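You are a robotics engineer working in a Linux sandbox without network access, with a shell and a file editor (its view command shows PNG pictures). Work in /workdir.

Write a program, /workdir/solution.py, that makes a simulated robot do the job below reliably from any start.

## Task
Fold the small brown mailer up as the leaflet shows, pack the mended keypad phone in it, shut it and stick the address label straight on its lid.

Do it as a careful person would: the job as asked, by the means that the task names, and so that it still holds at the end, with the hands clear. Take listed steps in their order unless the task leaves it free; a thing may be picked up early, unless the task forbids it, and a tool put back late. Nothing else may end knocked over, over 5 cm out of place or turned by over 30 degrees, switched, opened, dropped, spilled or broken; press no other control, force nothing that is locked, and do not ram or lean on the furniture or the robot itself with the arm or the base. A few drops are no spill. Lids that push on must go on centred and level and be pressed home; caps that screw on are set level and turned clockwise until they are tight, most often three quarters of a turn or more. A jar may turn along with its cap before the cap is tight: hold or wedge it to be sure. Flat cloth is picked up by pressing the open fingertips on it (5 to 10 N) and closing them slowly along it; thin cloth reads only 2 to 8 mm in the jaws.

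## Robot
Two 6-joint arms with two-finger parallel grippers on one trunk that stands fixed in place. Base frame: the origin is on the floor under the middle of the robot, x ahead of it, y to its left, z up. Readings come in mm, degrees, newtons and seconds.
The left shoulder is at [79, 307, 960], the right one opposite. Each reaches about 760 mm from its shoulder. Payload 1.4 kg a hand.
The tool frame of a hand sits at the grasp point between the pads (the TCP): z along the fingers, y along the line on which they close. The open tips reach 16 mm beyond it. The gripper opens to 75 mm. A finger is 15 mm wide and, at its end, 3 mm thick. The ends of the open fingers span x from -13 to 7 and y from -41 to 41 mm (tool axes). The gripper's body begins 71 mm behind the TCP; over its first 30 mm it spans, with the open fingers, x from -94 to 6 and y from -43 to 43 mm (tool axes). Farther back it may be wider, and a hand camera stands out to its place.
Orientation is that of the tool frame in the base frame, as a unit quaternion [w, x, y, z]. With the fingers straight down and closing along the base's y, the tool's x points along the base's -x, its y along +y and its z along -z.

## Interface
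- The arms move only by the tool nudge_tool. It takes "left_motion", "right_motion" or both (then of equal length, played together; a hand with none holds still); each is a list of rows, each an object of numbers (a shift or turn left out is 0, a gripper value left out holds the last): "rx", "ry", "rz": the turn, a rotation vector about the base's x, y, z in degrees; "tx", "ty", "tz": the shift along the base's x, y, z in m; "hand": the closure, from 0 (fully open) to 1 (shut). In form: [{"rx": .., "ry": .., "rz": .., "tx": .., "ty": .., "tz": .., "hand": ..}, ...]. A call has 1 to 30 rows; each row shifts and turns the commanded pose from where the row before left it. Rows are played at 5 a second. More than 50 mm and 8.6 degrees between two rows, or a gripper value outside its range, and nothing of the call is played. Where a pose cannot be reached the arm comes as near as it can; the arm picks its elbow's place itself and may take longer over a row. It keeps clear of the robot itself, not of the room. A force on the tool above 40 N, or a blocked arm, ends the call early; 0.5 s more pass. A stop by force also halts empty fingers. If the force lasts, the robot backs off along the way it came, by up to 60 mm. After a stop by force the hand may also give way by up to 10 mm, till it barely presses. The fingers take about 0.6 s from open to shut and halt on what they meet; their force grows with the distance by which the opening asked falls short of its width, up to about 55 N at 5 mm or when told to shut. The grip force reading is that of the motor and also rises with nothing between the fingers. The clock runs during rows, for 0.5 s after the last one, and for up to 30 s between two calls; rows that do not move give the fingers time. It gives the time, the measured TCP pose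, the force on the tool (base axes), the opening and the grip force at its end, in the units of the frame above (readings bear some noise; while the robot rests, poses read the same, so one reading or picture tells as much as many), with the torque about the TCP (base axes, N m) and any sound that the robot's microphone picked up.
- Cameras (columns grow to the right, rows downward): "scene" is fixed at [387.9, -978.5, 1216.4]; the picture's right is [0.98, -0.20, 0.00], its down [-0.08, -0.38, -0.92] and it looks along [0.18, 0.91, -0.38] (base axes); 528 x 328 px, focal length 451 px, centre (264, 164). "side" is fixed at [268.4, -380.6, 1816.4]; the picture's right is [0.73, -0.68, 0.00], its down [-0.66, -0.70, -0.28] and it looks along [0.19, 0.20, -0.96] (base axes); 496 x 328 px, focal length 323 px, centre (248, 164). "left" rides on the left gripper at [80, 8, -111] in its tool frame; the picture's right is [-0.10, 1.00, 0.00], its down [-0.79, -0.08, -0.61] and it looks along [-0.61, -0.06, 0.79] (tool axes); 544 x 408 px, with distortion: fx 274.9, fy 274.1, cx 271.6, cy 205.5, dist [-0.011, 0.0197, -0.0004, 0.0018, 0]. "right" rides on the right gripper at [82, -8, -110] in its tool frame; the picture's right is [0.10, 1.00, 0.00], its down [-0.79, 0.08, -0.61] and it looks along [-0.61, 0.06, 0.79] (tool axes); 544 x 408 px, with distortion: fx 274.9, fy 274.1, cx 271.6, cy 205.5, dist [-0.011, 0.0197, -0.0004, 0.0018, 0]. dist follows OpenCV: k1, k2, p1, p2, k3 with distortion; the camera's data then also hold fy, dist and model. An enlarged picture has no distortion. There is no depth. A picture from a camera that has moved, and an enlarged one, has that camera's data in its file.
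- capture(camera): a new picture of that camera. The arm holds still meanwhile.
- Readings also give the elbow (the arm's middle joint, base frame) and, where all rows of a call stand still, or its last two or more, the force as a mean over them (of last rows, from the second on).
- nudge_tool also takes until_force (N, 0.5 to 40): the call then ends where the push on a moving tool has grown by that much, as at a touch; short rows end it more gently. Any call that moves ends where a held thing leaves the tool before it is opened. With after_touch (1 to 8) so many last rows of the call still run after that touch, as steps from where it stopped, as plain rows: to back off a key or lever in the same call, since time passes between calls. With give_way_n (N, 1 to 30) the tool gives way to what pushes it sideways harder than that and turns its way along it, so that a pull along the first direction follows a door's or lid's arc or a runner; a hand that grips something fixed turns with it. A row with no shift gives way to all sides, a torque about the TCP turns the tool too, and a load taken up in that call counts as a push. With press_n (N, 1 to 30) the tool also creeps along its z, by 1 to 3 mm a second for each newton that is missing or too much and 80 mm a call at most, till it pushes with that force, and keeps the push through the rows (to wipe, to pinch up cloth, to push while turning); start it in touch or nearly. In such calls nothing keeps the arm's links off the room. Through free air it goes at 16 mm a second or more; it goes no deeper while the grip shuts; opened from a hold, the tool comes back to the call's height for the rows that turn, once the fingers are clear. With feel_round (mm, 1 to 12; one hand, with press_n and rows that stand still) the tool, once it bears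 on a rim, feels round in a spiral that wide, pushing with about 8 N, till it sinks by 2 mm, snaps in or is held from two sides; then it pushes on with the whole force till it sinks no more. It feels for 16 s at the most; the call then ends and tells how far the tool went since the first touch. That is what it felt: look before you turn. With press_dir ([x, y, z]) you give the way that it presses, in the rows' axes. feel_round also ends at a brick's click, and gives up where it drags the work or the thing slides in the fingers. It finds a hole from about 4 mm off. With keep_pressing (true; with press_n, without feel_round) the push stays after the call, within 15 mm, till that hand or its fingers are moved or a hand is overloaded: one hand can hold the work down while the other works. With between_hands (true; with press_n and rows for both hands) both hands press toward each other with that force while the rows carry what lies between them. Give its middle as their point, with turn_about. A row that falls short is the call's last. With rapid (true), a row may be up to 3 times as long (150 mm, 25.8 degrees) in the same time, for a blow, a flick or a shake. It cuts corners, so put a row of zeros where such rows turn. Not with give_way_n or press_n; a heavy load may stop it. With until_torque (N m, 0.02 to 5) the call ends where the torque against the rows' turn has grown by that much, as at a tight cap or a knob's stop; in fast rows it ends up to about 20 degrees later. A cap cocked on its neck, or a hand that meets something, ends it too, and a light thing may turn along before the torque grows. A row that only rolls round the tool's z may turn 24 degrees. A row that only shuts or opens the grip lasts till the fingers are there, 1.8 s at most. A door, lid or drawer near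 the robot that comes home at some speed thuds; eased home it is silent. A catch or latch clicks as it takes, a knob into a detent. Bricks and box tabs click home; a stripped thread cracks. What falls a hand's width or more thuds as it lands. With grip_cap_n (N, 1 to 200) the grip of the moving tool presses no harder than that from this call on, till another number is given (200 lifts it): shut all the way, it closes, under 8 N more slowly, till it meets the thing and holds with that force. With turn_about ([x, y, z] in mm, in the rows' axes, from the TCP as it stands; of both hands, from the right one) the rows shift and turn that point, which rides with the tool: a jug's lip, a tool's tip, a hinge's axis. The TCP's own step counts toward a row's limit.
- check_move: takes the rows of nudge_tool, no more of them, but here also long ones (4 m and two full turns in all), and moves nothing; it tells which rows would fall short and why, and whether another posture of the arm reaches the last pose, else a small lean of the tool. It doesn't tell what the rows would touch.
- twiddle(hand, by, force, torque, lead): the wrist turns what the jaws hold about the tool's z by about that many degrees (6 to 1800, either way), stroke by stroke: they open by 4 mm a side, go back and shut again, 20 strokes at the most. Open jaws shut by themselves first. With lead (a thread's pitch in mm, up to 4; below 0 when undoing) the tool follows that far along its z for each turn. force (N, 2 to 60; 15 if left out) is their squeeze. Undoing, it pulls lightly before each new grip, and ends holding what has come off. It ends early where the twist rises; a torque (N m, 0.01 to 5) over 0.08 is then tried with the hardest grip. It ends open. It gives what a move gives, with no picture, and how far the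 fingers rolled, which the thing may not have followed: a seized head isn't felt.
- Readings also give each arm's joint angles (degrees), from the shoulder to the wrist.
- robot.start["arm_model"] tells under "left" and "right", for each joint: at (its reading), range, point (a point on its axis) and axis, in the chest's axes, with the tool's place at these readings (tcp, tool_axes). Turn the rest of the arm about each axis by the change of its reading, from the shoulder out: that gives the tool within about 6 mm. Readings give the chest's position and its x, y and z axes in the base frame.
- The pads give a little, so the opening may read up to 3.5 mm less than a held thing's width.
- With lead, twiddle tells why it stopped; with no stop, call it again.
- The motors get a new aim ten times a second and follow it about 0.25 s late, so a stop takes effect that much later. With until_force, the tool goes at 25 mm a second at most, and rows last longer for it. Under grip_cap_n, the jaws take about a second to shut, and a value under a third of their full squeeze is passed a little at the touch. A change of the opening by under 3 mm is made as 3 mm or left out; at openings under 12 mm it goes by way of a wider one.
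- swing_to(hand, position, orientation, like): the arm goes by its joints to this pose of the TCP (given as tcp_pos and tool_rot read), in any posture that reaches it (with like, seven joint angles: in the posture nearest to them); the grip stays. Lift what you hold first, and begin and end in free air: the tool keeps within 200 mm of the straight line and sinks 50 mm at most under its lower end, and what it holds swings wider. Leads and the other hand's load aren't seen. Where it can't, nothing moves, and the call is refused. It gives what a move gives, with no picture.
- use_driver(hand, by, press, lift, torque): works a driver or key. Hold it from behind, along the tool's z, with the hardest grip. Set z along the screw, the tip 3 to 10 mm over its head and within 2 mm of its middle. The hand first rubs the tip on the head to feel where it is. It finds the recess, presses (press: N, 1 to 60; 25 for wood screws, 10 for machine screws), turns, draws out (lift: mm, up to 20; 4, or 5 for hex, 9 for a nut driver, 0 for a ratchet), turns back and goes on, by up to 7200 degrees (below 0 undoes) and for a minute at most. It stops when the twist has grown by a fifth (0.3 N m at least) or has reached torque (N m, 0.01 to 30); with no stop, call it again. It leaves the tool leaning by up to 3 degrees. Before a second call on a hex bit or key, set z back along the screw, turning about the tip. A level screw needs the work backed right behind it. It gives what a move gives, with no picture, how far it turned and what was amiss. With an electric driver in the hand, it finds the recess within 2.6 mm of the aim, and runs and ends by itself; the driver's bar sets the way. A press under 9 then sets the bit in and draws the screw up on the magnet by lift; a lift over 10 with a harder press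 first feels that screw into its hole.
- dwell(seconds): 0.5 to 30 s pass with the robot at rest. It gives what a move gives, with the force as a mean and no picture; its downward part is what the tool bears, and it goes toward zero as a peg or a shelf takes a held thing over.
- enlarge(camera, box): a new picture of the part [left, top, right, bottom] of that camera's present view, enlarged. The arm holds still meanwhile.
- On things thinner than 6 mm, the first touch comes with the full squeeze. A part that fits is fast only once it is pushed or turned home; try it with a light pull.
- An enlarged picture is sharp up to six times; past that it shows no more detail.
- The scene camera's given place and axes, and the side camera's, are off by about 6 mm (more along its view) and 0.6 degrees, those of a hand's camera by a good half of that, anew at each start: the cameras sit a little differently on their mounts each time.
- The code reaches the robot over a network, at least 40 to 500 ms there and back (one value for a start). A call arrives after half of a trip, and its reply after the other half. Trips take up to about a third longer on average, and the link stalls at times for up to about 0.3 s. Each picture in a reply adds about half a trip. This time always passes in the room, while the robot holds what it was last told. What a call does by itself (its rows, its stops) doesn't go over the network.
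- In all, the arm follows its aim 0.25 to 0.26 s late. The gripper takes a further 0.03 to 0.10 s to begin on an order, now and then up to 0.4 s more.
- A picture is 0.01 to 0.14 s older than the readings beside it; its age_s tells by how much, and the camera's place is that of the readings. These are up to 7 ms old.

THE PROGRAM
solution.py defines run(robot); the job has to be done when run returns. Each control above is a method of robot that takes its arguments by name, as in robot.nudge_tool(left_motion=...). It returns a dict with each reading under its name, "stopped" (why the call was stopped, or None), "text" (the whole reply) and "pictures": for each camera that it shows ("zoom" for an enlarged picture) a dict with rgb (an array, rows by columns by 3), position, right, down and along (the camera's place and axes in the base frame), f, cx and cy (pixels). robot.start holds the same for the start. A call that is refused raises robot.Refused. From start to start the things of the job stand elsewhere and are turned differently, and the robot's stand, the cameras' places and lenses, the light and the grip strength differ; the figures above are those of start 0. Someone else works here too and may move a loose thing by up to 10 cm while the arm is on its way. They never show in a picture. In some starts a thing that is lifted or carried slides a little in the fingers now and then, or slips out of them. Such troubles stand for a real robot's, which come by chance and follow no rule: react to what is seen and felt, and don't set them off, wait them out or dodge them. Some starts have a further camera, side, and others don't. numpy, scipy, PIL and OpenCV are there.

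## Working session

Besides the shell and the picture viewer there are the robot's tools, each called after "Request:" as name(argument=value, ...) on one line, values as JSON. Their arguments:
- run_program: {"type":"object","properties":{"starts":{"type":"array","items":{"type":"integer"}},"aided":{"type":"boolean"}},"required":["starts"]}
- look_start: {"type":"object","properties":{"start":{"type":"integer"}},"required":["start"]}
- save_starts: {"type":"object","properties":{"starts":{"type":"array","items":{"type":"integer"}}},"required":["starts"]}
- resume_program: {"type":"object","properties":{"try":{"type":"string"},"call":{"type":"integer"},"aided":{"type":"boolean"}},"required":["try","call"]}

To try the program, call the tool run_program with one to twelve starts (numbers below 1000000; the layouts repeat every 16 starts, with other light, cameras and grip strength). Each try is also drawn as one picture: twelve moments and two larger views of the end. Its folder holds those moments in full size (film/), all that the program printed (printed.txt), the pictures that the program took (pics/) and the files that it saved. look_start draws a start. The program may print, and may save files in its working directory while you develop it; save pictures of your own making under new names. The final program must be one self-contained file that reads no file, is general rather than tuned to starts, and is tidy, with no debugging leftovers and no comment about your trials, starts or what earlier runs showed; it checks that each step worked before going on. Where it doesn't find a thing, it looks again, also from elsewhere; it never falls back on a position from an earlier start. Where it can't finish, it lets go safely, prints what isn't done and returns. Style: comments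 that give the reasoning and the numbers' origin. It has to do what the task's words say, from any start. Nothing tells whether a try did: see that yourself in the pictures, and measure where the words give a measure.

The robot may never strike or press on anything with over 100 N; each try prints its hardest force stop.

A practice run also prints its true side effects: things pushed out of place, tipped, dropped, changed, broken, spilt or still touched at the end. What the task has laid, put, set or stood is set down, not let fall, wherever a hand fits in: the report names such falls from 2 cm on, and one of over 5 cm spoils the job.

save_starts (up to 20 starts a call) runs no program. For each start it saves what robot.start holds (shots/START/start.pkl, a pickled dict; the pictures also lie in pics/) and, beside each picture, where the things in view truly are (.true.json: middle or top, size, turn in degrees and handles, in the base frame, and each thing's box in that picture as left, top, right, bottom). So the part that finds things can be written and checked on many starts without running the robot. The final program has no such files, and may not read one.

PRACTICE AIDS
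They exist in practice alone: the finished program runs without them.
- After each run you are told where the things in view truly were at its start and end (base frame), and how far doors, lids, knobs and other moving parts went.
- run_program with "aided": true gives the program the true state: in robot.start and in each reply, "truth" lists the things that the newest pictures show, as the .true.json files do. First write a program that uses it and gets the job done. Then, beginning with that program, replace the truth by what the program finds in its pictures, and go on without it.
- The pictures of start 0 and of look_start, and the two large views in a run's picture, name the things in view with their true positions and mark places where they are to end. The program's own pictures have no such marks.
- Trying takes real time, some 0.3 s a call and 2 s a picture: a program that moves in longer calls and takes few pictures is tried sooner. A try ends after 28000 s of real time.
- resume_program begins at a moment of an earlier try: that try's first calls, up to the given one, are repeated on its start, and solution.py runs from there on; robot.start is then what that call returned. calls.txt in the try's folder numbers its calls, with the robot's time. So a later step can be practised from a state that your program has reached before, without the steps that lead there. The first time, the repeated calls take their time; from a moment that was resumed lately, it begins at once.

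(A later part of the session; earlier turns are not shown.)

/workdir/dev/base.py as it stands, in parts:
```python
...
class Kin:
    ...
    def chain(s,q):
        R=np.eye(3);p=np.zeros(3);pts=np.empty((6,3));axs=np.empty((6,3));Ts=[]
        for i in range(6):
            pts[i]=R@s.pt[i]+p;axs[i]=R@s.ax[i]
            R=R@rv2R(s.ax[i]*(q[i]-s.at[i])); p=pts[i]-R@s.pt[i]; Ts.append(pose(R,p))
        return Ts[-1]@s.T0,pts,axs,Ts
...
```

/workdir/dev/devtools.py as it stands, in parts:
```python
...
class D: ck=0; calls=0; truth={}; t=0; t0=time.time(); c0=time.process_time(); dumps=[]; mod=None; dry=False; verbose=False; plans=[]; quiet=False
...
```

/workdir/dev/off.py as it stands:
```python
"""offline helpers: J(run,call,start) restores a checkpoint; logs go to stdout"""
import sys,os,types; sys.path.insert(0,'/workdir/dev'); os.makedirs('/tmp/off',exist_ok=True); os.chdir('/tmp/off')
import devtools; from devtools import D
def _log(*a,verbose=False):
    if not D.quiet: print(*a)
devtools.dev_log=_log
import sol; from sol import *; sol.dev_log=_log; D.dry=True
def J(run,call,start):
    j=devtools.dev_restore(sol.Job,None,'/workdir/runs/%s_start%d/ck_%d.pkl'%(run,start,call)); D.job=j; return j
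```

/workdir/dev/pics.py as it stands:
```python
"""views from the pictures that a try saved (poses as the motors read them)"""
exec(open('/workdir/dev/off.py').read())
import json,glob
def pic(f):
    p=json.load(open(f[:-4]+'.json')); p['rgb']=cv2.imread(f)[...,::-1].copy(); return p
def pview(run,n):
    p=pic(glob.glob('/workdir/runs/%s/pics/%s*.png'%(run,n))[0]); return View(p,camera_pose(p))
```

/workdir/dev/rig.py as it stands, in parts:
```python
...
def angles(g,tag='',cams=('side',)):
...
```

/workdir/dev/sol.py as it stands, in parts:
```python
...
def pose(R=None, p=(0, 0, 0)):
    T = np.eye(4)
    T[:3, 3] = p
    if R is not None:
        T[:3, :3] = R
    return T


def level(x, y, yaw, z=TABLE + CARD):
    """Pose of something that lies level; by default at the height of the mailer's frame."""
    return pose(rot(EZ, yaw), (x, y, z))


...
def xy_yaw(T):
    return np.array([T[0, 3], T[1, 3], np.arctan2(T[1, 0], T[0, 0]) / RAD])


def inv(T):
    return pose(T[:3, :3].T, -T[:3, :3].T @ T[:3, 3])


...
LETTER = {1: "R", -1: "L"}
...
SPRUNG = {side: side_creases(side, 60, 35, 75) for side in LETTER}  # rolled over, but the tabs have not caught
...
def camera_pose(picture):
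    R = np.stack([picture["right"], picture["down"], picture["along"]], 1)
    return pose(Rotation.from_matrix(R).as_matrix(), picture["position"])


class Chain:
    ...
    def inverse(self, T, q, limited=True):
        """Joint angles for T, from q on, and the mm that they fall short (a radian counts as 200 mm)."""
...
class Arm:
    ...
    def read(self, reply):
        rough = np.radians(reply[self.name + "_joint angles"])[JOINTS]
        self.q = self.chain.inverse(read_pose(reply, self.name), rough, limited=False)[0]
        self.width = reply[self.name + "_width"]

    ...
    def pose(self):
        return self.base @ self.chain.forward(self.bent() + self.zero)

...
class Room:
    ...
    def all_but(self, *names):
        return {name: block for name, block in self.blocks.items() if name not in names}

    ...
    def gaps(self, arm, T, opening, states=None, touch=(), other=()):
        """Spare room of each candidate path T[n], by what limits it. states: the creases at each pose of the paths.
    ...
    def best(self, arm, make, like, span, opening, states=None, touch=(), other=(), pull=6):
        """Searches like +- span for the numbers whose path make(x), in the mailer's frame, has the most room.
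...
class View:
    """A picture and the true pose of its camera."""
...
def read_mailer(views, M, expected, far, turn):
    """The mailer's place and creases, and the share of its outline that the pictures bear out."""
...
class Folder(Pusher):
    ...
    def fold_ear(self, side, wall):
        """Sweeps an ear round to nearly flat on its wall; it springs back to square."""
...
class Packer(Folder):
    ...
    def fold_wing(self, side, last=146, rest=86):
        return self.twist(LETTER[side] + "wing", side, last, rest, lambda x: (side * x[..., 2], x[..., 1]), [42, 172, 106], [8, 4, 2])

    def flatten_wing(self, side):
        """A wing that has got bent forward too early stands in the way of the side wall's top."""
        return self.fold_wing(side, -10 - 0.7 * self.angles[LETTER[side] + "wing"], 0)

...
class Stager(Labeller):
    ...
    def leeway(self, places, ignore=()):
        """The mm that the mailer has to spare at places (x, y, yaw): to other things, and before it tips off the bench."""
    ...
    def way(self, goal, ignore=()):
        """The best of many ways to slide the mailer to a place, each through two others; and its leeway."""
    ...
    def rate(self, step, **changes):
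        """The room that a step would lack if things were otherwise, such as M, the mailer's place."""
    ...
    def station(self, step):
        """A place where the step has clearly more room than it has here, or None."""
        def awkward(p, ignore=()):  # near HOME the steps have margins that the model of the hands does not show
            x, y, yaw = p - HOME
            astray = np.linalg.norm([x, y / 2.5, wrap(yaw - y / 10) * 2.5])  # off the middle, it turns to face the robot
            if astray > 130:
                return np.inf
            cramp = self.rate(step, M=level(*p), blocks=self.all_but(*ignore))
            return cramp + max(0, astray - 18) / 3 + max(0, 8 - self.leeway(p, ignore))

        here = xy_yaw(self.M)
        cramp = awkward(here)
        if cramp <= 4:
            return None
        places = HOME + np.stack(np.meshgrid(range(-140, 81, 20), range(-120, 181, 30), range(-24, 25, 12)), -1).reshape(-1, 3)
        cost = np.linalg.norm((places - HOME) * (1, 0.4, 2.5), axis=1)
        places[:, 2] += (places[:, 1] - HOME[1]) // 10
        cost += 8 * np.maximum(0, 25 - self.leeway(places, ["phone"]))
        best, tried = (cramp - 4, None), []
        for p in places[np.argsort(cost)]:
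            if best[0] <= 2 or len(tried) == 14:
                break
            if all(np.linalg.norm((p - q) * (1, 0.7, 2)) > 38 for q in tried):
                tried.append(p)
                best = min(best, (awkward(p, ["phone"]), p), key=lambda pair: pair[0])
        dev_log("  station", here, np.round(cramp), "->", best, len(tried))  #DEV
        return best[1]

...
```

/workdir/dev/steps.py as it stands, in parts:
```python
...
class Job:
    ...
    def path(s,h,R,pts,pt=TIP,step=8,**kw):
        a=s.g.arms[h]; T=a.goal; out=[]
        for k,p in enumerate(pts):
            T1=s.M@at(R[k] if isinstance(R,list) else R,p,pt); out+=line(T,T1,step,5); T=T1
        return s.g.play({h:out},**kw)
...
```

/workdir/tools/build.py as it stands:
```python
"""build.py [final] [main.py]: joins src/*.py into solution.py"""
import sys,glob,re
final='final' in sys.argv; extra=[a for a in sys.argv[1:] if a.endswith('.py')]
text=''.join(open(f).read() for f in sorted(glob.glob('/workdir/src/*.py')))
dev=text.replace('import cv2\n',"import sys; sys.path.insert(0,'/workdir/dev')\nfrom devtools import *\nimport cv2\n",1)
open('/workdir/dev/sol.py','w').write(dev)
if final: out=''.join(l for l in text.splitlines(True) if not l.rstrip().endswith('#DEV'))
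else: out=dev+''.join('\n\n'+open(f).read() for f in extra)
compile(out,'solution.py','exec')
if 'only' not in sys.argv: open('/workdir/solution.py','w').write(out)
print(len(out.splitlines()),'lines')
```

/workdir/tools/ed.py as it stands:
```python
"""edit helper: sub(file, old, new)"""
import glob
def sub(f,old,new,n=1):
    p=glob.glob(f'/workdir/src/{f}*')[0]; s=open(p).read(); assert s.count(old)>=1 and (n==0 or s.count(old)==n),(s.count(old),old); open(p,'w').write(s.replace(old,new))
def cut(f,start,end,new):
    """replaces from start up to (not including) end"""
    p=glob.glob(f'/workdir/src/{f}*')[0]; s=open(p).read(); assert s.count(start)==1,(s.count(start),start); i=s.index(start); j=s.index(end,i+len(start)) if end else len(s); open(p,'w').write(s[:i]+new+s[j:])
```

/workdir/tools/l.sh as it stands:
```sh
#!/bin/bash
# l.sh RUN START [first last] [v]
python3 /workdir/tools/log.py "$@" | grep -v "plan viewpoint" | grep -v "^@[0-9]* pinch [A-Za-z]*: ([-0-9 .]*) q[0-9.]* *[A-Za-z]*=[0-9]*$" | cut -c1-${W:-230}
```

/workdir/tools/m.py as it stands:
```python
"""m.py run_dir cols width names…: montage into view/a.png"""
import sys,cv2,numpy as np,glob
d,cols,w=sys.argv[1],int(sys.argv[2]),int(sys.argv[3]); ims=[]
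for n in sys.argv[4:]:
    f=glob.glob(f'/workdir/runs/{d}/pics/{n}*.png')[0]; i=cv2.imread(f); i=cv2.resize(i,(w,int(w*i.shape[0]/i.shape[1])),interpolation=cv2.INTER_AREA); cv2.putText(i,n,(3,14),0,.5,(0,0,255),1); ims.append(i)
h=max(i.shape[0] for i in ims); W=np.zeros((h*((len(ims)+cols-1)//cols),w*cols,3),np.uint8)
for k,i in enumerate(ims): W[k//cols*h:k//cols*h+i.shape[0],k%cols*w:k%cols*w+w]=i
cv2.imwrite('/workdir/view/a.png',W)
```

View /workdir/view/a.png

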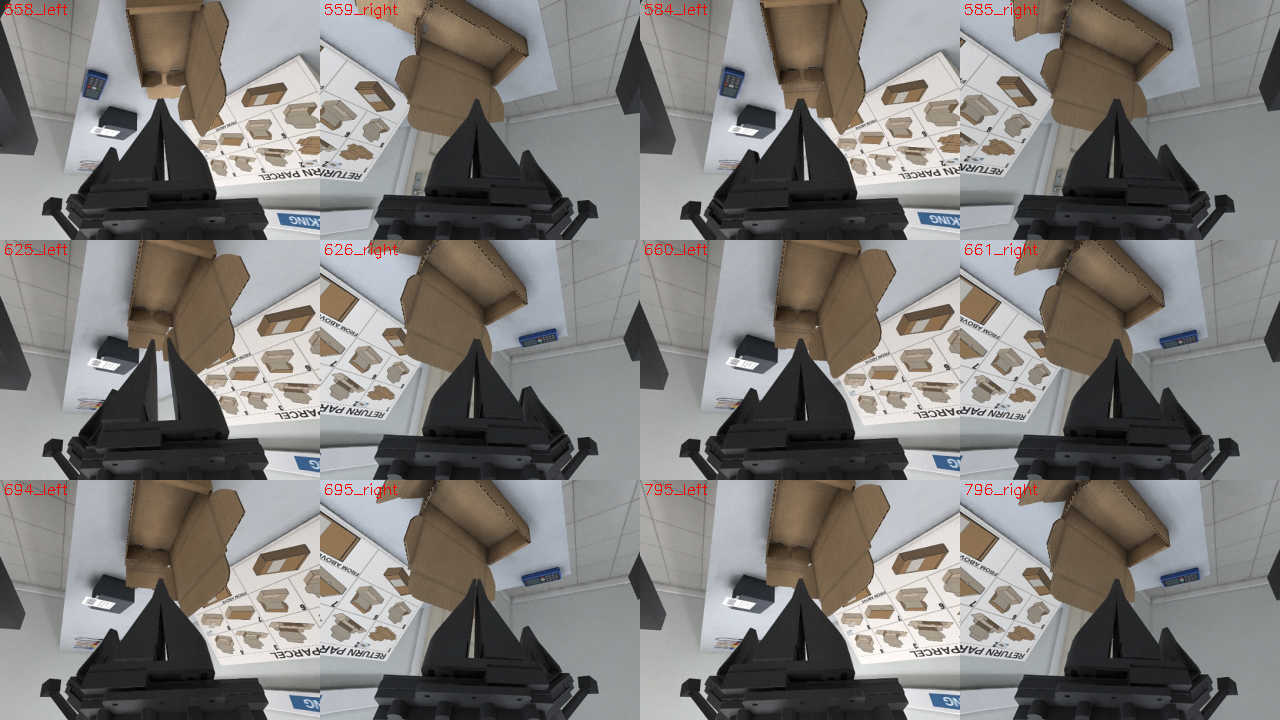

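```bash
cd /workdir && for R in 089_start3209 089_start3225 089_start3241 085_start39 085_start55 085_start71; do echo == $R; awk '/>> (roll|lift)_side 1/{f=1} />> pack/{f=0} f' runs/$R/verbose.txt | grep 'guide\|follow' | cut -c1-420; done; awk '$1>=560 && $1<=612' runs/088_start3209/calls.txt | awk '{printf "%s:%s%s ", $1,$2,($4=="nudge_tool"?"":"("$4")")}'
```

```text
== 089_start3209
  follow 1>0.975(1.3N e0 p5) 2>2.04(2.2N e-3 p3)
  follow 4.75>5.19(3.2N e-15 p4) 5.5>5.64(1.4N e-4 p3) 6.25>6.33(0.7N e-3 p4) 7>6.72(0.2N e11 p12) 7>6.72(2.1N e11 p13) 7>6.72(4.0N e10 p13) 7>6.78(5.9N e9 p13) 7>6.78(7.8N e9 p13) 7>6.78(9.0N e8 p13)
  guide 1.0:F-0,-0 e-1,8 w-0 | 1.5:F-0,1 e-2,0 w-0 | 2.0:F-1,1 e0,-5 w0
   ~ guided #518 [458.  98. -79.] Lbear=90 Lfear=90 Lin=101 Lout=90 Ltop=78 Rbear=88 Rfear=88 Rin=19 Rout=79 Rtop=4
  guide 3.0:F-1,0 e-9,-2 w1 | 3.5:F-2,-0 e-6,-4 w-0 | 4.0:F-3,-1 e3,-8 w2 | 5.0:F-3,-2 e4,-11 w3 | 5.0:F-4,-3 e3,-11 w-0 | 5.0:F-4,-4 e2,-10 w-0 | 5.5:F-5,-5 e1,-9 w-1 | 6.0:F-4,-5 e2,-9 w-0 | 6.0:F-4,-6 e2,-10 w-1 | 6.0:F-4,-6 e2,-9 w-1
   ~ guided #529 [463. 101. -76.] Lbear=90 Lfear=90 Lin=101 Lout=90 Ltop=78 Rbear=90 Rfear=90 Rin=33 Rout=90 Rtop=73
== 089_start3225
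  follow 1>1.33(1.3N e-4 p7) 2>2.04(1.2N e-0 p3)
  follow 4.75>4.84(3.2N e-4 p3) 5.5>5.7(2.5N e-8 p3) 6.25>6.27(1.1N e-1 p3) 7>6.61(1.0N e11 p7) 7>6.67(2.8N e11 p8) 7>6.55(4.6N e14 p7) 7>6.55(6.4N e14 p7) 7>7.01(8.2N e-13 p5)
  guide 1.0:F-0,-0 e-1,-3 w0 | 1.5:F-1,-0 e0,2 w0 | 2.0:F-1,-0 e-0,1 w0
   ~ guided #584 [422. 130. -76.] Lbear=90 Lfear=90 Lin=101 Lout=90 Ltop=78 Rbear=88 Rfear=90 Rin=18 Rout=82
  guide 3.0:F-1,0 e-12,1 w1 | 3.0:F-2,-0 e-10,2 w1 | 3.0:F-3,-1 e-9,1 w1 | 3.5:F-4,-1 e7,-10 w-0 | 3.5:F-4,-2 e6,-10 w-0 | 3.5:F-4,-3 e5,-10 w-0 | 4.0:F-4,-4 e5,-5 w-1 | 5.0:F-3,-4 e3,-5 w-1 | 5.5:F-3,-4 e1,-7 w-1 | 6.0:F-4,-5 e2,-8 w1 | 6.0:F-4,-6 e2,-8 w1 | 6.0:F-4,-6 e0,-4 w0
   ~ guided #598 [428. 132. -74.] Lbear=90 Lfear=90 Lin=101 Lout=90 Ltop=78 Rbear=89 Rfear=90 Rin=37 Rout=89 Rtop=92
== 089_start3241
  follow 1>0.975(1.3N e1 p2) 2>2.04(2.2N e-4 p2)
  follow 4.75>5.13(3.2N e-15 p6) 5.5>5.59(1.7N e-2 p4) 6.25>6.38(1.4N e-4 p4) 7>7.01(0.8N e0 p3)
  guide 1.0:F-0,-0 e-1,1 w-0 | 1.5:F-1,0 e-5,-4 w-0 | 2.0:F-1,-1 e0,1 w-0
   ~ guided #556 [421. 131. -76.] Lbear=90 Lfear=90 Lin=100 Lout=90 Ltop=79 Rbear=88 Rfear=90 Rin=18 Rout=82 Rtop=3
  guide 3.0:F-1,-1 e-12,2 w0 | 3.0:F-3,-1 e-11,2 w0 | 3.0:F-4,-1 e-9,2 w0 | 3.5:F-5,-2 e-5,-4 w-1 | 4.0:F-6,-3 e10,-10 w1 | 4.0:F-5,-3 e9,-11 w2 | 4.0:F-4,-4 e7,-11 w2 | 5.0:F-4,-4 e4,-6 w-0 | 5.5:F-4,-5 e3,-8 w-1 | 6.0:F-4,-5 e3,-9 w-1 | 6.0:F-4,-6 e2,-1 w-1
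   ~ guided #570 [429. 137. -72.] Lbear=91 Lfear=91 Lin=100 Lout=91 Ltop=79 Rbear=90 Rfear=90 Rin=32 Rout=90 Rtop=98
== 085_start39
  follow 1>1.18(1.3N e-3 p2) 2>2.04(1.4N e-2 p2)
  follow 4.75>5.02(3.2N e-9 p1) 5.5>5.64(1.5N e-5 p1) 6.25>6.21(0.6N e1 p1) 7>7.01(0.9N e1 p0)
  guide 1.0:F-0,-0 e1,-1 w-0 | 1.5:F-0,-0 e0,-2 w-0 | 2.0:F-1,-0 e-2,0 w0
  guide 3.0:F-1,-1 e-6,-3 w1 | 3.5:F-2,-1 e0,-6 w-0 | 4.0:F-3,-2 e5,-9 w2 | 5.0:F-3,-3 e3,-8 w0 | 5.5:F-3,-4 e1,-9 w-1 | 6.0:F-4,-5 e1,-5 w-0 | 6.0:F-4,-6 e0,-6 w-0 | 6.0:F-4,-6 e1,-5 w-1
== 085_start55
  follow 1>1.08(1.3N e-1 p1) 2>2.04(1.8N e-1 p1)
  follow 4.75>4.96(3.2N e-7 p2) 5.5>5.47(1.8N e1 p2) 6.25>6.44(2.1N e-7 p2) 7>6.67(0.8N e11 p9) 7>6.72(2.7N e10 p9) 7>6.72(4.6N e10 p8) 7>6.72(6.5N e10 p9) 7>6.72(8.4N e9 p9) 7>6.72(9.0N e9 p8)
  guide 1.0:F-0,-0 e2,2 w-0 | 1.5:F-0,0 e-0,2 w0 | 2.0:F0,1 e-0,-5 w0
  guide 3.0:F-0,-0 e-3,-4 w1 | 3.5:F-1,-1 e-0,-7 w0 | 4.0:F-2,-2 e4,-8 w-1 | 5.0:F-2,-3 e0,-5 w-2 | 5.5:F-3,-4 e-0,-7 w0 | 6.0:F-4,-5 e-1,-7 w-1 | 6.0:F-5,-6 e-1,-6 w-1 | 6.0:F-5,-6 e-1,-5 w-1
== 085_start71
  follow 1>0.924(1.3N e1 p2) 2>2.04(2.5N e-2 p2)
  follow 4.75>4.96(3.2N e-7 p1) 5.5>5.53(1.6N e-0 p2) 6.25>6.38(1.8N e-5 p1) 7>6.61(0.9N e12 p6) 7>6.67(2.8N e11 p6) 7>6.67(4.7N e11 p6) 7>6.67(6.6N e11 p6) 7>6.67(8.5N e11 p5) 7>6.67(9.0N e11 p5)
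  guide 1.0:F-0,-0 e2,2 w-0 | 1.5:F-0,0 e-0,3 w0 | 2.0:F0,1 e-1,-1 w-0
  guide 3.0:F-0,1 e-3,-5 w1 | 3.5:F-1,-0 e-1,-7 w-0 | 4.0:F-2,-1 e5,-9 w-1 | 4.0:F-2,-2 e5,-9 w-1 | 4.0:F-2,-3 e4,-9 w-1 | 5.0:F-2,-4 e2,-5 w-0 | 5.5:F-3,-5 e0,-7 w-0 | 6.0:F-3,-6 e-1,-4 w-2
560:1378.2 561:1379.6 562:1381.7 563:1383.1 564:1384.9 565:1385.0(capture) 566:1388.6 567:1388.8(capture) 568:1389.0(capture) 569:1395.7 570:1406.3 571:1410.5 572:1412.0 573:1413.6 574:1415.0 575:1416.0 576:1417.0 577:1418.1 578:1419.1 579:1420.6 580:1421.7 581:1422.7 582:1424.2 583:1425.3 584:1426.3 585:1427.4 586:1428.4 587:1429.4 588:1430.4 589:1431.5 590:1432.5 591:1433.5 592:1434.5 593:1435.7 594:1436.7 595:1437.8 596:1438.8 597:1440.1 598:1442.2 599:1444.0 600:1449.3 601:1449.5(capture) 602:1449.7(capture) 603:1456.0 604:1465.3 605:1469.9 606:1471.3 607:1473.0 608:1474.4 609:1475.4 610:1477.0 611:1478.0 612:1479.0 
```

```bash
cd /workdir && sed -n 1,150p src/30_arm.py; cat runs/088_start3209/pics/660_left.json | cut -c1-400
```

```text
# ---------------------------------------------------------------------------------------------------- the arms
HANDS = {-1: "left", 1: "right"}
JOINTS = [0, 1, 3, 4, 5, 6]  # the third of the seven readings belongs to no joint
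OPEN = 75.0
TIP = np.array([0, 0, 16.0])  # the point between the fingertips, in the tool's frame
# What the joints do under load, from the readings beside camera poses: the servo's stiffness (N m per radian), the
# give of the link that no reading shows (radians per N m), its slack, and the lag that friction usually causes.
SERVO = np.array([80, 80, 80, 10, 10, 10.0])
GIVE = np.array([0, 0.045, -0.07, 0.72, 0.85, 0]) * RAD
SLACK = np.array([-0.165, -0.07, -0.04, -0.02, -0.06, -0.03]) * RAD
FRICTION = np.array([0.2, 1.0, 0.95, 0.75, 0.7, 0.6]) * RAD
MASSES = np.array([1.47, 0.98, 0.47, 0.40, 0.55])  # kg: upper arm, forearm, two wrist links, gripper
UNCALIBRATED = np.eye(18)[16] * -0.9  # see Arm.calibrate; both shoulder mounts nod by about 0.9 degrees


def place(R, p, point=TIP):
    """Tool poses with the rotations R that put a point of the tool at p. Takes whole arrays."""
    R = np.asarray(R)
    p = np.asarray(p, float) - (R @ np.asarray(point, float)[..., None])[..., 0]
    T = np.zeros(p.shape[:-1] + (4, 4))
    T[..., :3, :3], T[..., :3, 3], T[..., 3, 3] = R, p, 1
    return T


def read_pose(reply, hand):
    w, x, y, z = reply[hand + "_tool_rot"]
    return pose(Rotation.from_quat([x, y, z, w]).as_matrix(), reply[hand + "_tcp_pos"])


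def camera_pose(picture):
    R = np.stack([picture["right"], picture["down"], picture["along"]], 1)
    return pose(Rotation.from_matrix(R).as_matrix(), picture["position"])


class Chain:
    """The arm as its readings see it. Joint angles are in radians."""

    def __init__(self, model, chest):
        self.home = np.radians(model["at"])[JOINTS]
        self.limits = np.radians(model["range"])[JOINTS]
        self.points = np.array(model["point"])[JOINTS] + chest
        self.axes = unit(np.array(model["axis"])[JOINTS])
        R = Rotation.from_matrix(np.array(model["tool_axes"]).T).as_matrix()
        self.tool = pose(R, np.array(model["tcp"]) + chest)

    def links(self, q):
        """The tool's pose, and a point on each joint's axis and its direction."""
        R, p, points, directions = np.eye(3), np.zeros(3), np.empty((6, 3)), np.empty((6, 3))
        for i in range(6):
            points[i], directions[i] = R @ self.points[i] + p, R @ self.axes[i]
            R = R @ from_rotvec(self.axes[i] * (q[i] - self.home[i]))
            p = points[i] - R @ self.points[i]
        return pose(R, p) @ self.tool, points, directions

    def forward(self, q):
        return self.links(q)[0]

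    def jacobian(self, q):
        T, points, directions = self.links(q)
        return T, np.vstack([np.cross(directions, T[:3, 3] - points).T, directions.T])

    def inverse(self, T, q, limited=True):
        """Joint angles for T, from q on, and the mm that they fall short (a radian counts as 200 mm)."""
        weights = np.array([1, 1, 1, 200, 200, 200.0])
        for _ in range(40):
            now, J = self.jacobian(q)
            error, J = diff(T, now) * weights, J * weights[:, None]
            if np.abs(error).max() < 0.01:
                break
            step = np.linalg.solve(J.T @ J + 10 * np.eye(6), J.T @ error)
            q = q + step * min(1, 0.4 / np.abs(step).max())
            q = np.clip(q, *self.limits.T) if limited else q
        return q, np.linalg.norm(error)


class Arm:
    """One soft arm: where its tool truly is, and what to command so that it gets somewhere and pushes there.

    A joint stops short of its command by its friction, and gives way to a load like a spring. Both are added to
    the commands beforehand, which makes the arm exact in free air and lets it press with a chosen force.
    """

    def __init__(self, side, start):
        self.side, self.name = side, HANDS[side]
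        self.chain = Chain(start["arm_model"][self.name], np.round(start["chest position"], -1))
        self.read(start)
        self.command_q = self.q.copy()
        self.nominal_mount = inv(read_pose(start, self.name)) @ camera_pose(start["pictures"][self.name])
        self.offset, self.friction = np.zeros(6), FRICTION.copy()
        self.doubt = np.tile(np.diag([0.15, 0.3]) ** 2 * RAD ** 2, (6, 1, 1))  # of offset and friction
        self.opening, self.load, self.travelled = OPEN, np.zeros(9), np.zeros(6)
        self.cargo = None  # points of a thing that it carries, in the tool's frame
        self.calibrate(UNCALIBRATED)
        self.restart(start)

    def calibrate(self, x):
        """x: six joint zeros, shift and turn of the camera's mount, shift and turn of the shoulder."""
        shoulder = pose(None, self.chain.points[0])
        self.zero = x[:6] * RAD
        self.mount = self.nominal_mount @ pose(from_rotvec(x[9:12] * RAD), x[6:9])
        self.base = shoulder @ pose(from_rotvec(x[15:18] * RAD), x[12:15]) @ inv(shoulder)
        self.goal, self.goal_q = self.pose(), self.q.copy()

    def read(self, reply):
        rough = np.radians(reply[self.name + "_joint angles"])[JOINTS]
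        self.q = self.chain.inverse(read_pose(reply, self.name), rough, limited=False)[0]
        self.width = reply[self.name + "_width"]

    def restart(self, reply):
        """After a stop, the robot takes the place it has reached for its command, though not exactly."""
        self.command, self.command_q = read_pose(reply, self.name), self.q.copy()
        self.goal, self.goal_q = self.pose(), self.q.copy()
        self.heading, self.adrift = np.zeros(6), True

    def gravity(self, q):
        T, points, directions = self.chain.links(q)
        centres = np.array([points[1:3].mean(0), points[2:4].mean(0), points[4], points[5], apply(T, (-45, 0, -110))])
        borne = MASSES * (np.arange(1, 6) >= np.arange(6)[:, None])
        lever = ((centres - points[:, None]) * borne[..., None]).sum(1) / 1000
        return -9.81 * (directions[:, 0] * lever[:, 1] - directions[:, 1] * lever[:, 0])

    def friction_at(self, q):
        """The shoulder's friction grows with the weight it bears."""
        return self.friction + np.eye(6)[1] * 0.13 * RAD * (abs(self.gravity(q)[1]) - 7)

    def bent(self):
        """The joint angles with the give and slack that the readings miss."""
        lag, friction = self.command_q - self.q, self.friction_at(self.q)
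        torque = SERVO * (lag - self.offset - np.clip(lag - self.offset, -friction, friction))
        return self.q + GIVE * (self.gravity(self.q) - torque) + SLACK * np.clip(lag / FRICTION, -1, 1)

    def pose(self):
        return self.base @ self.chain.forward(self.bent() + self.zero)

    def compliance(self, point):
        """How far a point of the tool gives way, in mm per N."""
        T, J = self.chain.jacobian(self.q)
        moves = J[:3] + np.cross(J[3:].T, T[:3, :3] @ point).T
        return moves @ np.diag(1 / SERVO + GIVE) @ moves.T / 1000

    def plan(self, path, loads):
        """The poses to command for a path of true poses. A load is force, point of the tool, and torque (N mm)."""
        q, resting, heading, travelled, commands = self.goal_q, self.q, self.heading, np.zeros(6), []
        for T, load in zip(path, loads):
            q, short = self.chain.inverse(inv(self.base) @ T, q + self.zero + GIVE * self.gravity(q))
            if short > (15 if T is path[-1] else 60):  # on the way, it may come as near as it can
                raise Failed(f"the {self.name} arm does not reach")
            q = q - self.zero - GIVE * self.gravity(q)
{"position": [294.1, 316.2, 1039.4], "right": [0.8596, 0.5007, 0.1015], "down": [0.1291, -0.4049, 0.9052], "along": [0.4943, -0.765, -0.4128], "f": 274.9, "cx": 271.6, "cy": 205.5, "fy": 274.1, "dist": [-0.011, 0.0197, -0.0004, 0.0018, 0], "model": "radial", "age_s": 0.035}
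```

```bash
cd /workdir && cat > /tmp/w/t2.py <<'E'
exec(open('/workdir/dev/pics.py').read())
j=J('089',509,3209)
def cview(n):
    p=pic(glob.glob('/workdir/runs/088_start3209/pics/%d_*.png'%n)[0]); name='left' if glob.glob('/workdir/runs/088_start3209/pics/%d_left.png'%n) else 'right'
    arm=[a for a in j.arms.values() if a.name==name][0]
    T=camera_pose(p)@inv(arm.nominal_mount); arm.q=arm.chain.inverse(T,arm.q,False)[0]; arm.command_q=arm.q+arm.offset
    return View(p,arm.pose()@arm.mount)
def show(r): return '%s q%.2f '%(xy_yaw(r.M).round(),r.share)+' '.join('%s=%.0f'%(k,r.angles[k]) for k in('Rout','Rtop','Rin','Rfear','Rbear','Rwing','lid'))
A=dict(j.angles); M=level(415,135,-76)
for n in (584,625,660,694,728,795):
    V=[cview(n),cview(n+1)]
    if n==584: M0=level(400,190,-58)
    else: M0=M
    for e in ({'Rout':42,'Rtop':0,'Rin':23},SPRUNG[1]):
        r=read_mailer(V,M0,{**A,**e},50,24); print(n,show(r),end='  ||  ')
    print()
E
python3 /tmp/w/t2.py
```

```text
584 [395. 187. -59.] q0.95 Rout=41 Rtop=-1 Rin=22 Rfear=85 Rbear=83 Rwing=53 lid=1  ||  584 [395. 187. -59.] q0.95 Rout=41 Rtop=3 Rin=18 Rfear=85 Rbear=83 Rwing=53 lid=0  ||  
625 [409. 131. -76.] q0.94 Rout=41 Rtop=-1 Rin=22 Rfear=86 Rbear=81 Rwing=54 lid=1  ||  625 [409. 131. -76.] q0.94 Rout=42 Rtop=-3 Rin=23 Rfear=86 Rbear=81 Rwing=54 lid=1  ||  
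660 [421. 135. -73.] q0.95 Rout=49 Rtop=-3 Rin=19 Rfear=85 Rbear=83 Rwing=54 lid=1  ||  660 [420. 135. -73.] q0.95 Rout=52 Rtop=-12 Rin=23 Rfear=85 Rbear=83 Rwing=54 lid=0  ||  
694 [414. 133. -75.] q0.95 Rout=50 Rtop=-3 Rin=18 Rfear=86 Rbear=82 Rwing=53 lid=1  ||  694 [413. 133. -75.] q0.94 Rout=52 Rtop=-2 Rin=13 Rfear=86 Rbear=82 Rwing=53 lid=0  ||  
728 [422. 134. -72.] q0.95 Rout=50 Rtop=-3 Rin=18 Rfear=85 Rbear=84 Rwing=54 lid=1  ||  728 [421. 134. -72.] q0.95 Rout=53 Rtop=-11 Rin=22 Rfear=85 Rbear=84 Rwing=54 lid=0  ||  
795 [414. 142. -76.] q0.96 Rout=50 Rtop=-5 Rin=17 Rfear=85 Rbear=83 Rwing=53 lid=0  ||  795 [413. 142. -76.] q0.96 Rout=53 Rtop=-9 Rin=17 Rfear=85 Rbear=82 Rwing=53 lid=-0  ||  
```

```bash
cd /workdir && ls runs/088_start3209/pics | grep png | sed 's/.png//' | awk -F_ '$1>330 && $1<560' | tr '\n' ' '; grep -n "def flatten_wing" -B32 -A22 src/85_finishing.py
```

```text
331_right 341_left 342_right 358_left 359_right 369_left 370_right 387_left 388_right 404_left 405_right 428_left 429_right 487_left 488_right 493_left 494_right 496_left 497_right 499_left 500_right 504_left 505_right 507_left 508_right 510_left 511_right 516_left 517_right 519_left 520_right 522_left 523_right 526_left 535_left 537_left 538_right 548_left 549_right 558_left 559_right 75-
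76-        grip(x) is the point to clamp; x[0] slants the fingers in the flap's plane.
77-        """
78-        arm, bent = self.arms[side], self.angles[name]
79-
80-        def key(u, x):
81-            creases = {name: u, **also(u)}
82-            turn = turned("ZX", -side * x[..., 0], 0) @ axes(-EY, side * EX)
83-            T = frames(self.state(**creases))[name] @ place(turn, vector(*grip(x), -CARD / 2))
84-            return Touch(T, T[..., :3, 2], creases)
85-
86-        plan = Plan(self, arm, key, [(bent, 55), (bent, 0)], np.linspace(bent, last, 7), [(rest, 0), (rest, 55)], like, span,
87-                    [name], wide=38)
88-        hold = (self.plan_rail if self.latched(-side) else self.plan_floor)(self.arms[-side], plan.space)
89-        yield
90-        self.approach(plan)
91-        self.hold(hold)
92-        self.enter(plan)
93-        self.stay(arm, 7, 0)
94-        dev_log("  clamp", arm.width, verbose=True)  #DEV
95-        self.through(arm, [plan.at(u) for u in np.linspace(bent, last, int(abs(last - bent) / 7) + 2)[1:]], step=8, turn=8)
96-        dev_peek(self, "twisted")  #DEV
97-        self.rig.dwell(5 if name == "tuck" else 15)
98-        self.through(arm, [plan.at(u) for u in np.linspace(last, rest, int(abs(last - rest) / 8) + 2)[1:]], step=8, turn=8, rest=0)
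99-        self.stay(arm, 2, plan.wide, rest=0)
100-        self.leave(plan)
101-        self.unhold(hold.arm)
102-        self.angles[name] = rest
103-
104-    def fold_wing(self, side, last=146, rest=86):
105-        return self.twist(LETTER[side] + "wing", side, last, rest, lambda x: (side * x[..., 2], x[..., 1]), [42, 172, 106], [8, 4, 2])
106-
107:    def flatten_wing(self, side):
108-        """A wing that has got bent forward too early stands in the way of the side wall's top."""
109-        return self.fold_wing(side, -10 - 0.7 * self.angles[LETTER[side] + "wing"], 0)
110-
111-    def fold_tuck(self):
112-        """The wrist cannot turn far enough by itself, so the lid is leaned back for the last part."""
113-        lid = self.angles["lid"]
114-        return self.twist("tuck", -1, 100, 55, lambda x: (-x[..., 1], 222), [30, 0], [15, 25],
115-                          lambda u: {"lid": np.interp(u, (65, 100), (lid, -24))})
116-
117-    def shut_lid(self):
118-        """Takes lid and tuck flap between the fingers like a V, swings that down into the box and presses it home."""
119-        arm, lid, tuck = self.arms[-1], min(self.angles["lid"], 20), self.angles["tuck"]
120-        swung = min(self.angles["lid"] - lid, 40)  # a lid that was down before has not sprung back all the way
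121-        # Lid and tuck, the front finger's stand-off, the gap behind the lid, the distance from the crease, more tilt.
122-        table = [(lid, tuck, 22, 14, 33, 16), (lid, tuck, 7, 14, 33, 10), (max(lid, 4), max(70, tuck), 1, 14, 31, 4),
123-                 (max(lid, 7), max(92, tuck + 8), 1, 12, 30, 0), (max(lid, 12), 107, 0, 7, 30, 0), (20, 119, 0, 0, 30, 0)]
124-
125-        def key(u, x):
126-            """Up to stage 5 the V forms; from there on u - 5 is the angle by which it has swung down."""
127-            a, b, off, gap, r, more = between(table, u)
128-            creases, turn = {"lid": a, "tuck": b}, hand_turn(-1, vector(x[..., 0], x[..., 1] + more, 90))
129-            p, behind = self.spot("tuck", 8, 207 + r, off, creases), self.spot("lid", 8, 207, gap, creases)
```

```bash
cd /workdir && python3 tools/m.py 088_start3209 4 320 404_left 405_right 428_left 429_right 487_left 488_right 537_left 538_right; cat >> /tmp/w/t2.py <<'E'
print()
j2=J('089',405,3209); A2=dict(j2.angles)
for n,AA in ((404,A2),(428,A2),(487,A),(496,A),(507,A),(516,A),(537,A),(548,A),(558,A)):
    V=[cview(n),cview(n+1)]
    r=read_mailer(V,level(410,110,-78),{**AA,'Rout':0,'Rtop':0,'Rin':20},140,72); print(n,show(r),'Lout %.0f back %.0f'%(r.angles['Lout'],r.angles['back']))
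E
sed -i 's/^for n in (584,625,660,694,728,795):/for n in ():/' /tmp/w/t2.py; python3 /tmp/w/t2.py
```

```text
404 [429. 100. -79.] q1.00 Rout=0 Rtop=-1 Rin=19 Rfear=87 Rbear=81 Rwing=53 lid=-1 Lout -1 back 68
428 [429. 100. -79.] q1.00 Rout=-0 Rtop=-1 Rin=20 Rfear=87 Rbear=82 Rwing=53 lid=-0 Lout 43 back 68
487 [437.  98. -73.] q0.96 Rout=1 Rtop=-2 Rin=19 Rfear=85 Rbear=77 Rwing=49 lid=1 Lout 90 back 85
496 [439.  98. -74.] q0.97 Rout=-0 Rtop=-1 Rin=18 Rfear=85 Rbear=77 Rwing=49 lid=-0 Lout 90 back 86
507 [439.  98. -74.] q0.96 Rout=-0 Rtop=-1 Rin=18 Rfear=84 Rbear=78 Rwing=49 lid=0 Lout 90 back 86
516 [438.  97. -73.] q0.94 Rout=1 Rtop=-2 Rin=19 Rfear=86 Rbear=77 Rwing=50 lid=0 Lout 90 back 86
537 [437.  99. -73.] q0.96 Rout=1 Rtop=-2 Rin=19 Rfear=85 Rbear=77 Rwing=49 lid=2 Lout 90 back 85
548 [412. 154. -74.] q0.94 Rout=1 Rtop=-1 Rin=19 Rfear=85 Rbear=77 Rwing=50 lid=2 Lout 90 back 85
558 [396. 187. -59.] q0.94 Rout=0 Rtop=-1 Rin=19 Rfear=84 Rbear=76 Rwing=49 lid=0 Lout 90 back 87
```

View /workdir/view/a.png

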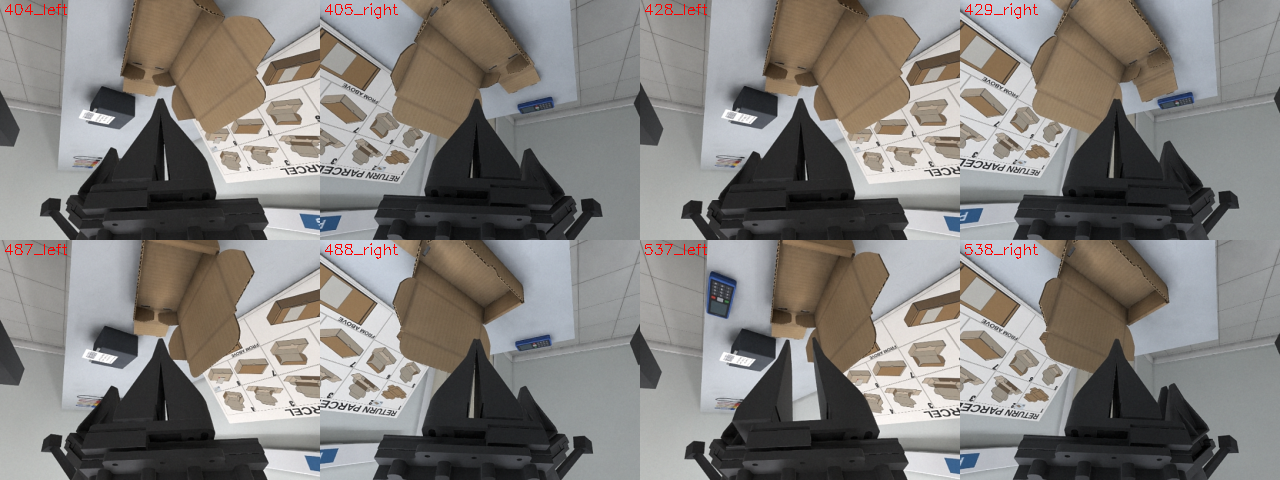

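```bash
cd /workdir && ls runs/088_start3209/pics | grep png | sed 's/.png//' | awk -F_ '$1>230 && $1<335' | tr '\n' ' '; W=200 tools/l.sh 089 3209 | grep 'fold_ear\|raise'; cat > /tmp/w/t3.py <<'E'
exec(open('/tmp/w/t2.py').read().split('for n in ():')[0])
D.quiet=True
j3=J('089',405,3209); A2={**j3.angles,'Lout':0,'Lin':20,'Rin':20}
import re
ns=sorted(int(os.path.basename(f)[:3]) for f in glob.glob('/workdir/runs/088_start3209/pics/*_left.png'))
for n in [n for n in ns if 280<n<400]:
    try: V=[cview(n),cview(n+1)]
    except Exception: continue
    r=read_mailer(V,level(410,110,-78),A2,140,72); print(n,show(r),'Lbear %.0f Lfear %.0f back %.0f'%(r.angles['Lbear'],r.angles['Lfear'],r.angles['back']))
j.angles.update(Rout=0,Rtop=0,Rin=19,Rwing=50); j.M=level(437,98,-73)
for p in ((437,98,-73),(410,10,-88),(410,70,-82),(380,70,-82),(350,70,-82),(380,100,-90),(350,100,-100),(380,70,-100),(410,70,-100)):
    D.quiet=True
    print(p,'leeway',round(j.leeway(np.array(p,float),['phone'])),[round(min(j.rate(lambda:j.fold_wing(1,last,0),M=level(*p),blocks=j.all_but('phone')),999)) for last in (-45,-35,-25,-15)])
E
python3 /tmp/w/t3.py
```

```text
234_left 235_right 255_left 256_right 270_left 271_right 292_left 293_right 312_left 313_right 330_left 331_right @244 raise_back: plan left Lwing -8; (408 112 -89.) back=73
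@264 raise_front: (409 113 -89.) front=82
@288 fold_ear 1 back: plan right feeder -10; plan right reach -23; station [408.8 112.5 -88.7] 15.0 -> ((9.6), ([410, 100, -67])) 14; way 28; (409 100 -67.) 
@299 fold_ear 1 back: plan right feeder -8; plan right reach -23; (409 101 -67.) Rbear=81 back=70
@317 fold_ear 1 front: plan right feeder -40; plan right label -13; plan right reach -11; station [408.8 101 -67 ] inf -> ((14.0), ([390, 130, -88])) 14; way 30; (392 127 -88.) front=79
@328 fold_ear 1 front: plan right feeder -40; plan right label -14; plan right reach -10; (391 127 -88.) Rbear=78 Rfear=86
@345 fold_ear -1 back: (390 126 -88.) Lbear=84
@363 fold_ear -1 front: plan left reach -13; plan left trunk -35; (390 126 -88.) Lfear=82
292 [422. 104. -83.] q0.99 Rout=1 Rtop=-4 Rin=20 Rfear=-1 Rbear=-1 Rwing=-1 lid=1 Lbear -0 Lfear -0 back 72
312 [434. 118. -70.] q0.97 Rout=0 Rtop=-3 Rin=20 Rfear=-1 Rbear=32 Rwing=53 lid=0 Lbear -0 Lfear -1 back 70
330 [434. 118. -71.] q0.95 Rout=1 Rtop=-3 Rin=20 Rfear=-1 Rbear=82 Rwing=53 lid=0 Lbear 0 Lfear -1 back 68
341 [397. 128. -88.] q0.99 Rout=1 Rtop=-3 Rin=20 Rfear=1 Rbear=80 Rwing=53 lid=0 Lbear -0 Lfear 0 back 67
358 [396. 127. -88.] q0.98 Rout=1 Rtop=-3 Rin=20 Rfear=87 Rbear=80 Rwing=53 lid=-1 Lbear -0 Lfear -0 back 67
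369 [430. 101. -79.] q0.99 Rout=1 Rtop=-4 Rin=20 Rfear=86 Rbear=80 Rwing=53 lid=-0 Lbear -1 Lfear 0 back 67
387 [429. 100. -79.] q0.99 Rout=1 Rtop=-4 Rin=20 Rfear=87 Rbear=81 Rwing=53 lid=-1 Lbear 85 Lfear 0 back 68
(437, 98, -73) leeway 25 [999, 999, 999, 999]
(410, 10, -88) leeway -200 [999, 999, 999, 0]
(410, 70, -82) leeway -16 [999, 999, 999, 999]
(380, 70, -82) leeway -24 [999, 999, 999, 0]
(350, 70, -82) leeway -8 [999, 999, 0, 0]
(380, 100, -90) leeway 22 [999, 999, 0, 0]
(350, 100, -100) leeway 19 [0, 0, 0, 0]
(380, 70, -100) leeway -16 [0, 0, 0, 0]
(410, 70, -100) leeway -24 [999, 0, 0, 0]
```

```bash
cd /workdir && cat > /tmp/w/t4.py <<'E'
exec(open('/workdir/dev/off.py').read())
j=J('089',288,3209)
import sol
def dp(self,arm,x,gaps): 
    if SHOW: print('    ',arm.name,x.round(),{k:round(v) for k,v in sorted(gaps.items(),key=lambda kv:kv[1])[:5]})
sol.dev_plan=dp
for p in ((422,104,-83),(409,112,-89),(410,100,-67),(410,10,-88)):
    SHOW=True; print(p, j.rate(lambda:j.fold_ear(1,'back'),M=level(*p)))
SHOW=False
j.M=level(422,104,-83); print(j.station(lambda:j.fold_ear(1,'back')))
E
python3 /tmp/w/t4.py; python3 tools/m.py 088_start3209 4 320 292_left 293_right 312_left 313_right; grep -n "" runs/088_start3209/calls.txt | sed -n 268,292p | awk -F'[: ]' '{printf "%s:%s%s ", $2,$3,($5=="nudge_tool"?"":"("$5")")}'
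```

```text
     right [ 42.   1. -11.  22.  24.  17.] {'feeder': 1, 'Rwing': 1, 'reach': 3, 'lid': 8, 'tuck': 13}
     left [19.  1. 26. 75.  0.] {'other arm': 10, 'front': 17, 'tuck': 18, 'Lfear': 19, 'bench': 23}
(422, 104, -83) 0
     right [ 42. -10.  14.  28.  34.  10.] {'feeder': -5, 'Rwing': 2, 'label': 5, 'reach': 6, 'Rbear': 17}
     left [16. -1. 24. 75.  0.] {'other arm': 13, 'tuck': 14, 'front': 16, 'Lfear': 19, 'bench': 24}
(409, 112, -89) 4.5922198825175045
     right [45. 20. 61. 52.  5. 96.] {'feeder': 5, 'Rwing': 5, 'bench': 6, 'Rin': 7, 'Rbear': 12}
     left [16.  0. 20. 82.  0.] {'other arm': 11, 'front': 20, 'bench': 25, 'Lfear': 25, 'tuck': 27}
(410, 100, -67) 0
     right [44. -3. 15. 24. 30. 14.] {'feeder': -22, 'label': -21, 'Rwing': 3, 'Rbear': 16, 'lid': 17}
(410, 10, -88) inf
  station [422. 104. -83.] 8.0 -> (np.float64(3.657557940143678), None) 14
None
268:657.0(capture) 269:657.2(capture) 270:666.0 271:681.0 272:683.7 273:685.1 274:686.7 275:688.9 276:690.5 277:692.1 278:693.8 279:694.8 280:702.4(dwell) 281:705.1 282:707.1 283:711.0 284:711.1(capture) 285:711.4(capture) 286:720.8 287:731.2 288:733.0 289:735.0 290:739.7 291:740.9 292:742.5 
```

View /workdir/view/a.png

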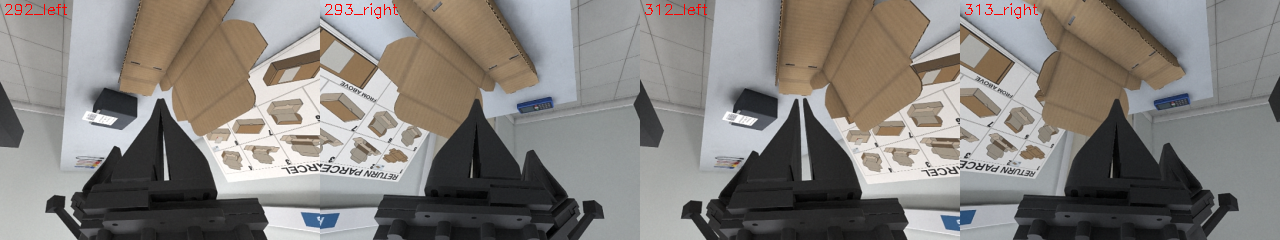

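```bash
cd /workdir && cat > /tmp/w/e2.py <<'E'
import sys; sys.path.insert(0,'/workdir/tools')
from ed import *
sub('88','if best[0] <= 2 or len(tried) == 14:','if best[0] <= 2 or len(tried) >= (14 if best[0] < 25 else 60):')
E
python3 /tmp/w/e2.py; python3 tools/build.py only; cat > /tmp/w/t5.py <<'E'
exec(open('/workdir/dev/off.py').read())
import time
D.quiet=True
for run,call,S in (('089',469,3209),('089',456,3225),('089',451,3241),('085',None,39),('085',None,46),('085',None,53),('085',None,35),('085',None,71)):
    if call is None:
        call=int([l for l in open('/workdir/runs/%s_start%d/log.txt'%(run,S)) if '>> lift_side 1' in l][0].split('@')[1])
    for side,state in ((1,{}),(1,dict(Rout=42,Rin=20)),(-1,dict(Lout=0,Ltop=0,Lin=20,back=68,front=80))):
        j=J(run,call,S); j.angles.update(state); out=[]
        for w in (20,55):
            j.angles[LETTER[side]+'wing']=w; t=time.time()
            step=lambda:j.flatten_wing(side)
            g=j.station(step); 
            out.append('%d: %s cramp %.0f lee %s (%.0fs)'%(w,g,j.rate(step,M=j.M if g is None else level(*g),blocks=j.all_but('phone')),None if g is None else round(j.way(g,['phone'])[1]),time.time()-t))
        print(S,side,len(state),xy_yaw(j.M).round(),' | '.join(out))
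E
timeout 570 python3 /tmp/w/t5.py
```

```text
2686 lines
3209 1 0 [407.  88. -66.] 20: [430 160 -97] cramp 2 lee 20 (8s) | 55: [ 370  100 -103] cramp 0 lee 19 (14s)
3209 1 2 [407.  88. -66.] 20: [370  70 -82] cramp 4 lee 24 (7s) | 55: [ 410   70 -106] cramp 3 lee 27 (8s)
3209 -1 5 [407.  88. -66.] 20: [390 130 -52] cramp 0 lee 21 (7s) | 55: [310  40 -61] cramp 3 lee -24 (24s)
3225 1 0 [427.  88. -83.] 20: [ 430  100 -103] cramp 0 lee 19 (7s) | 55: [ 370  100 -103] cramp 0 lee 19 (13s)
3225 1 2 [427.  88. -83.] 20: [370  70 -82] cramp 5 lee 24 (7s) | 55: [ 410   70 -106] cramp 5 lee 27 (8s)
3225 -1 5 [427.  88. -83.] 20: [430  70 -58] cramp 0 lee 22 (8s) | 55: None cramp inf lee None (23s)
3241 1 0 [441.  95. -80.] 20: [ 430  100 -103] cramp 0 lee 22 (7s) | 55: [ 370  100 -103] cramp 0 lee 21 (13s)
3241 1 2 [441.  95. -80.] 20: [370  70 -82] cramp 5 lee 26 (7s) | 55: [ 410   70 -106] cramp 4 lee 28 (9s)
3241 -1 5 [441.  95. -80.] 20: [450  70 -58] cramp 0 lee 23 (7s) | 55: None cramp inf lee None (25s)
39 1 0 [416.   4. -89.] 20: None cramp 2 lee None (1s) | 55: [ 410   10 -112] cramp 0 lee 39 (9s)
39 1 2 [416.   4. -89.] 20: None cramp 2 lee None (1s) | 55: [ 390  -20 -103] cramp 4 lee 44 (9s)
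39 -1 5 [416.   4. -89.] 20: [410  10 -64] cramp 0 lee 44 (7s) | 55: None cramp inf lee None (31s)
46 1 0 [410.   8. -87.] 20: None cramp 5 lee None (1s) | 55: [ 410   10 -112] cramp 0 lee 115 (9s)
46 1 2 [410.   8. -87.] 20: None cramp 5 lee None (1s) | 55: [ 410   10 -112] cramp 0 lee 115 (9s)
46 -1 5 [410.   8. -87.] 20: [410  10 -64] cramp 0 lee 115 (7s) | 55: [330  10 -64] cramp 5 lee 36 (31s)
53 1 0 [405.   8. -91.] 20: None cramp 0 lee None (1s) | 55: [ 410   10 -112] cramp 0 lee 59 (9s)
53 1 2 [405.   8. -91.] 20: None cramp 0 lee None (1s) | 55: [ 410   10 -112] cramp 0 lee 59 (9s)
53 -1 5 [405.   8. -91.] 20: [410  10 -64] cramp 0 lee 59 (8s) | 55: None cramp inf lee None (30s)
35 1 0 [402.   6. -89.] 20: None cramp 0 lee None (1s) | 55: [ 410   10 -112] cramp 0 lee 120 (9s)
35 1 2 [402.   6. -89.] 20: None cramp 0 lee None (1s) | 55: [ 410   10 -112] cramp 0 lee 148 (9s)
35 -1 5 [402.   6. -89.] 20: [410  10 -64] cramp 0 lee 101 (7s) | 55: None cramp inf lee None (31s)
71 1 0 [414.   7. -90.] 20: None cramp 3 lee None (1s) | 55: [ 410   10 -112] cramp 0 lee 40 (8s)
71 1 2 [414.   7. -90.] 20: None cramp 3 lee None (1s) | 55: [ 390  -20 -103] cramp 5 lee 45 (9s)
71 -1 5 [414.   7. -90.] 20: [410  10 -64] cramp 0 lee 45 (7s) | 55: None cramp inf lee None (28s)
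```

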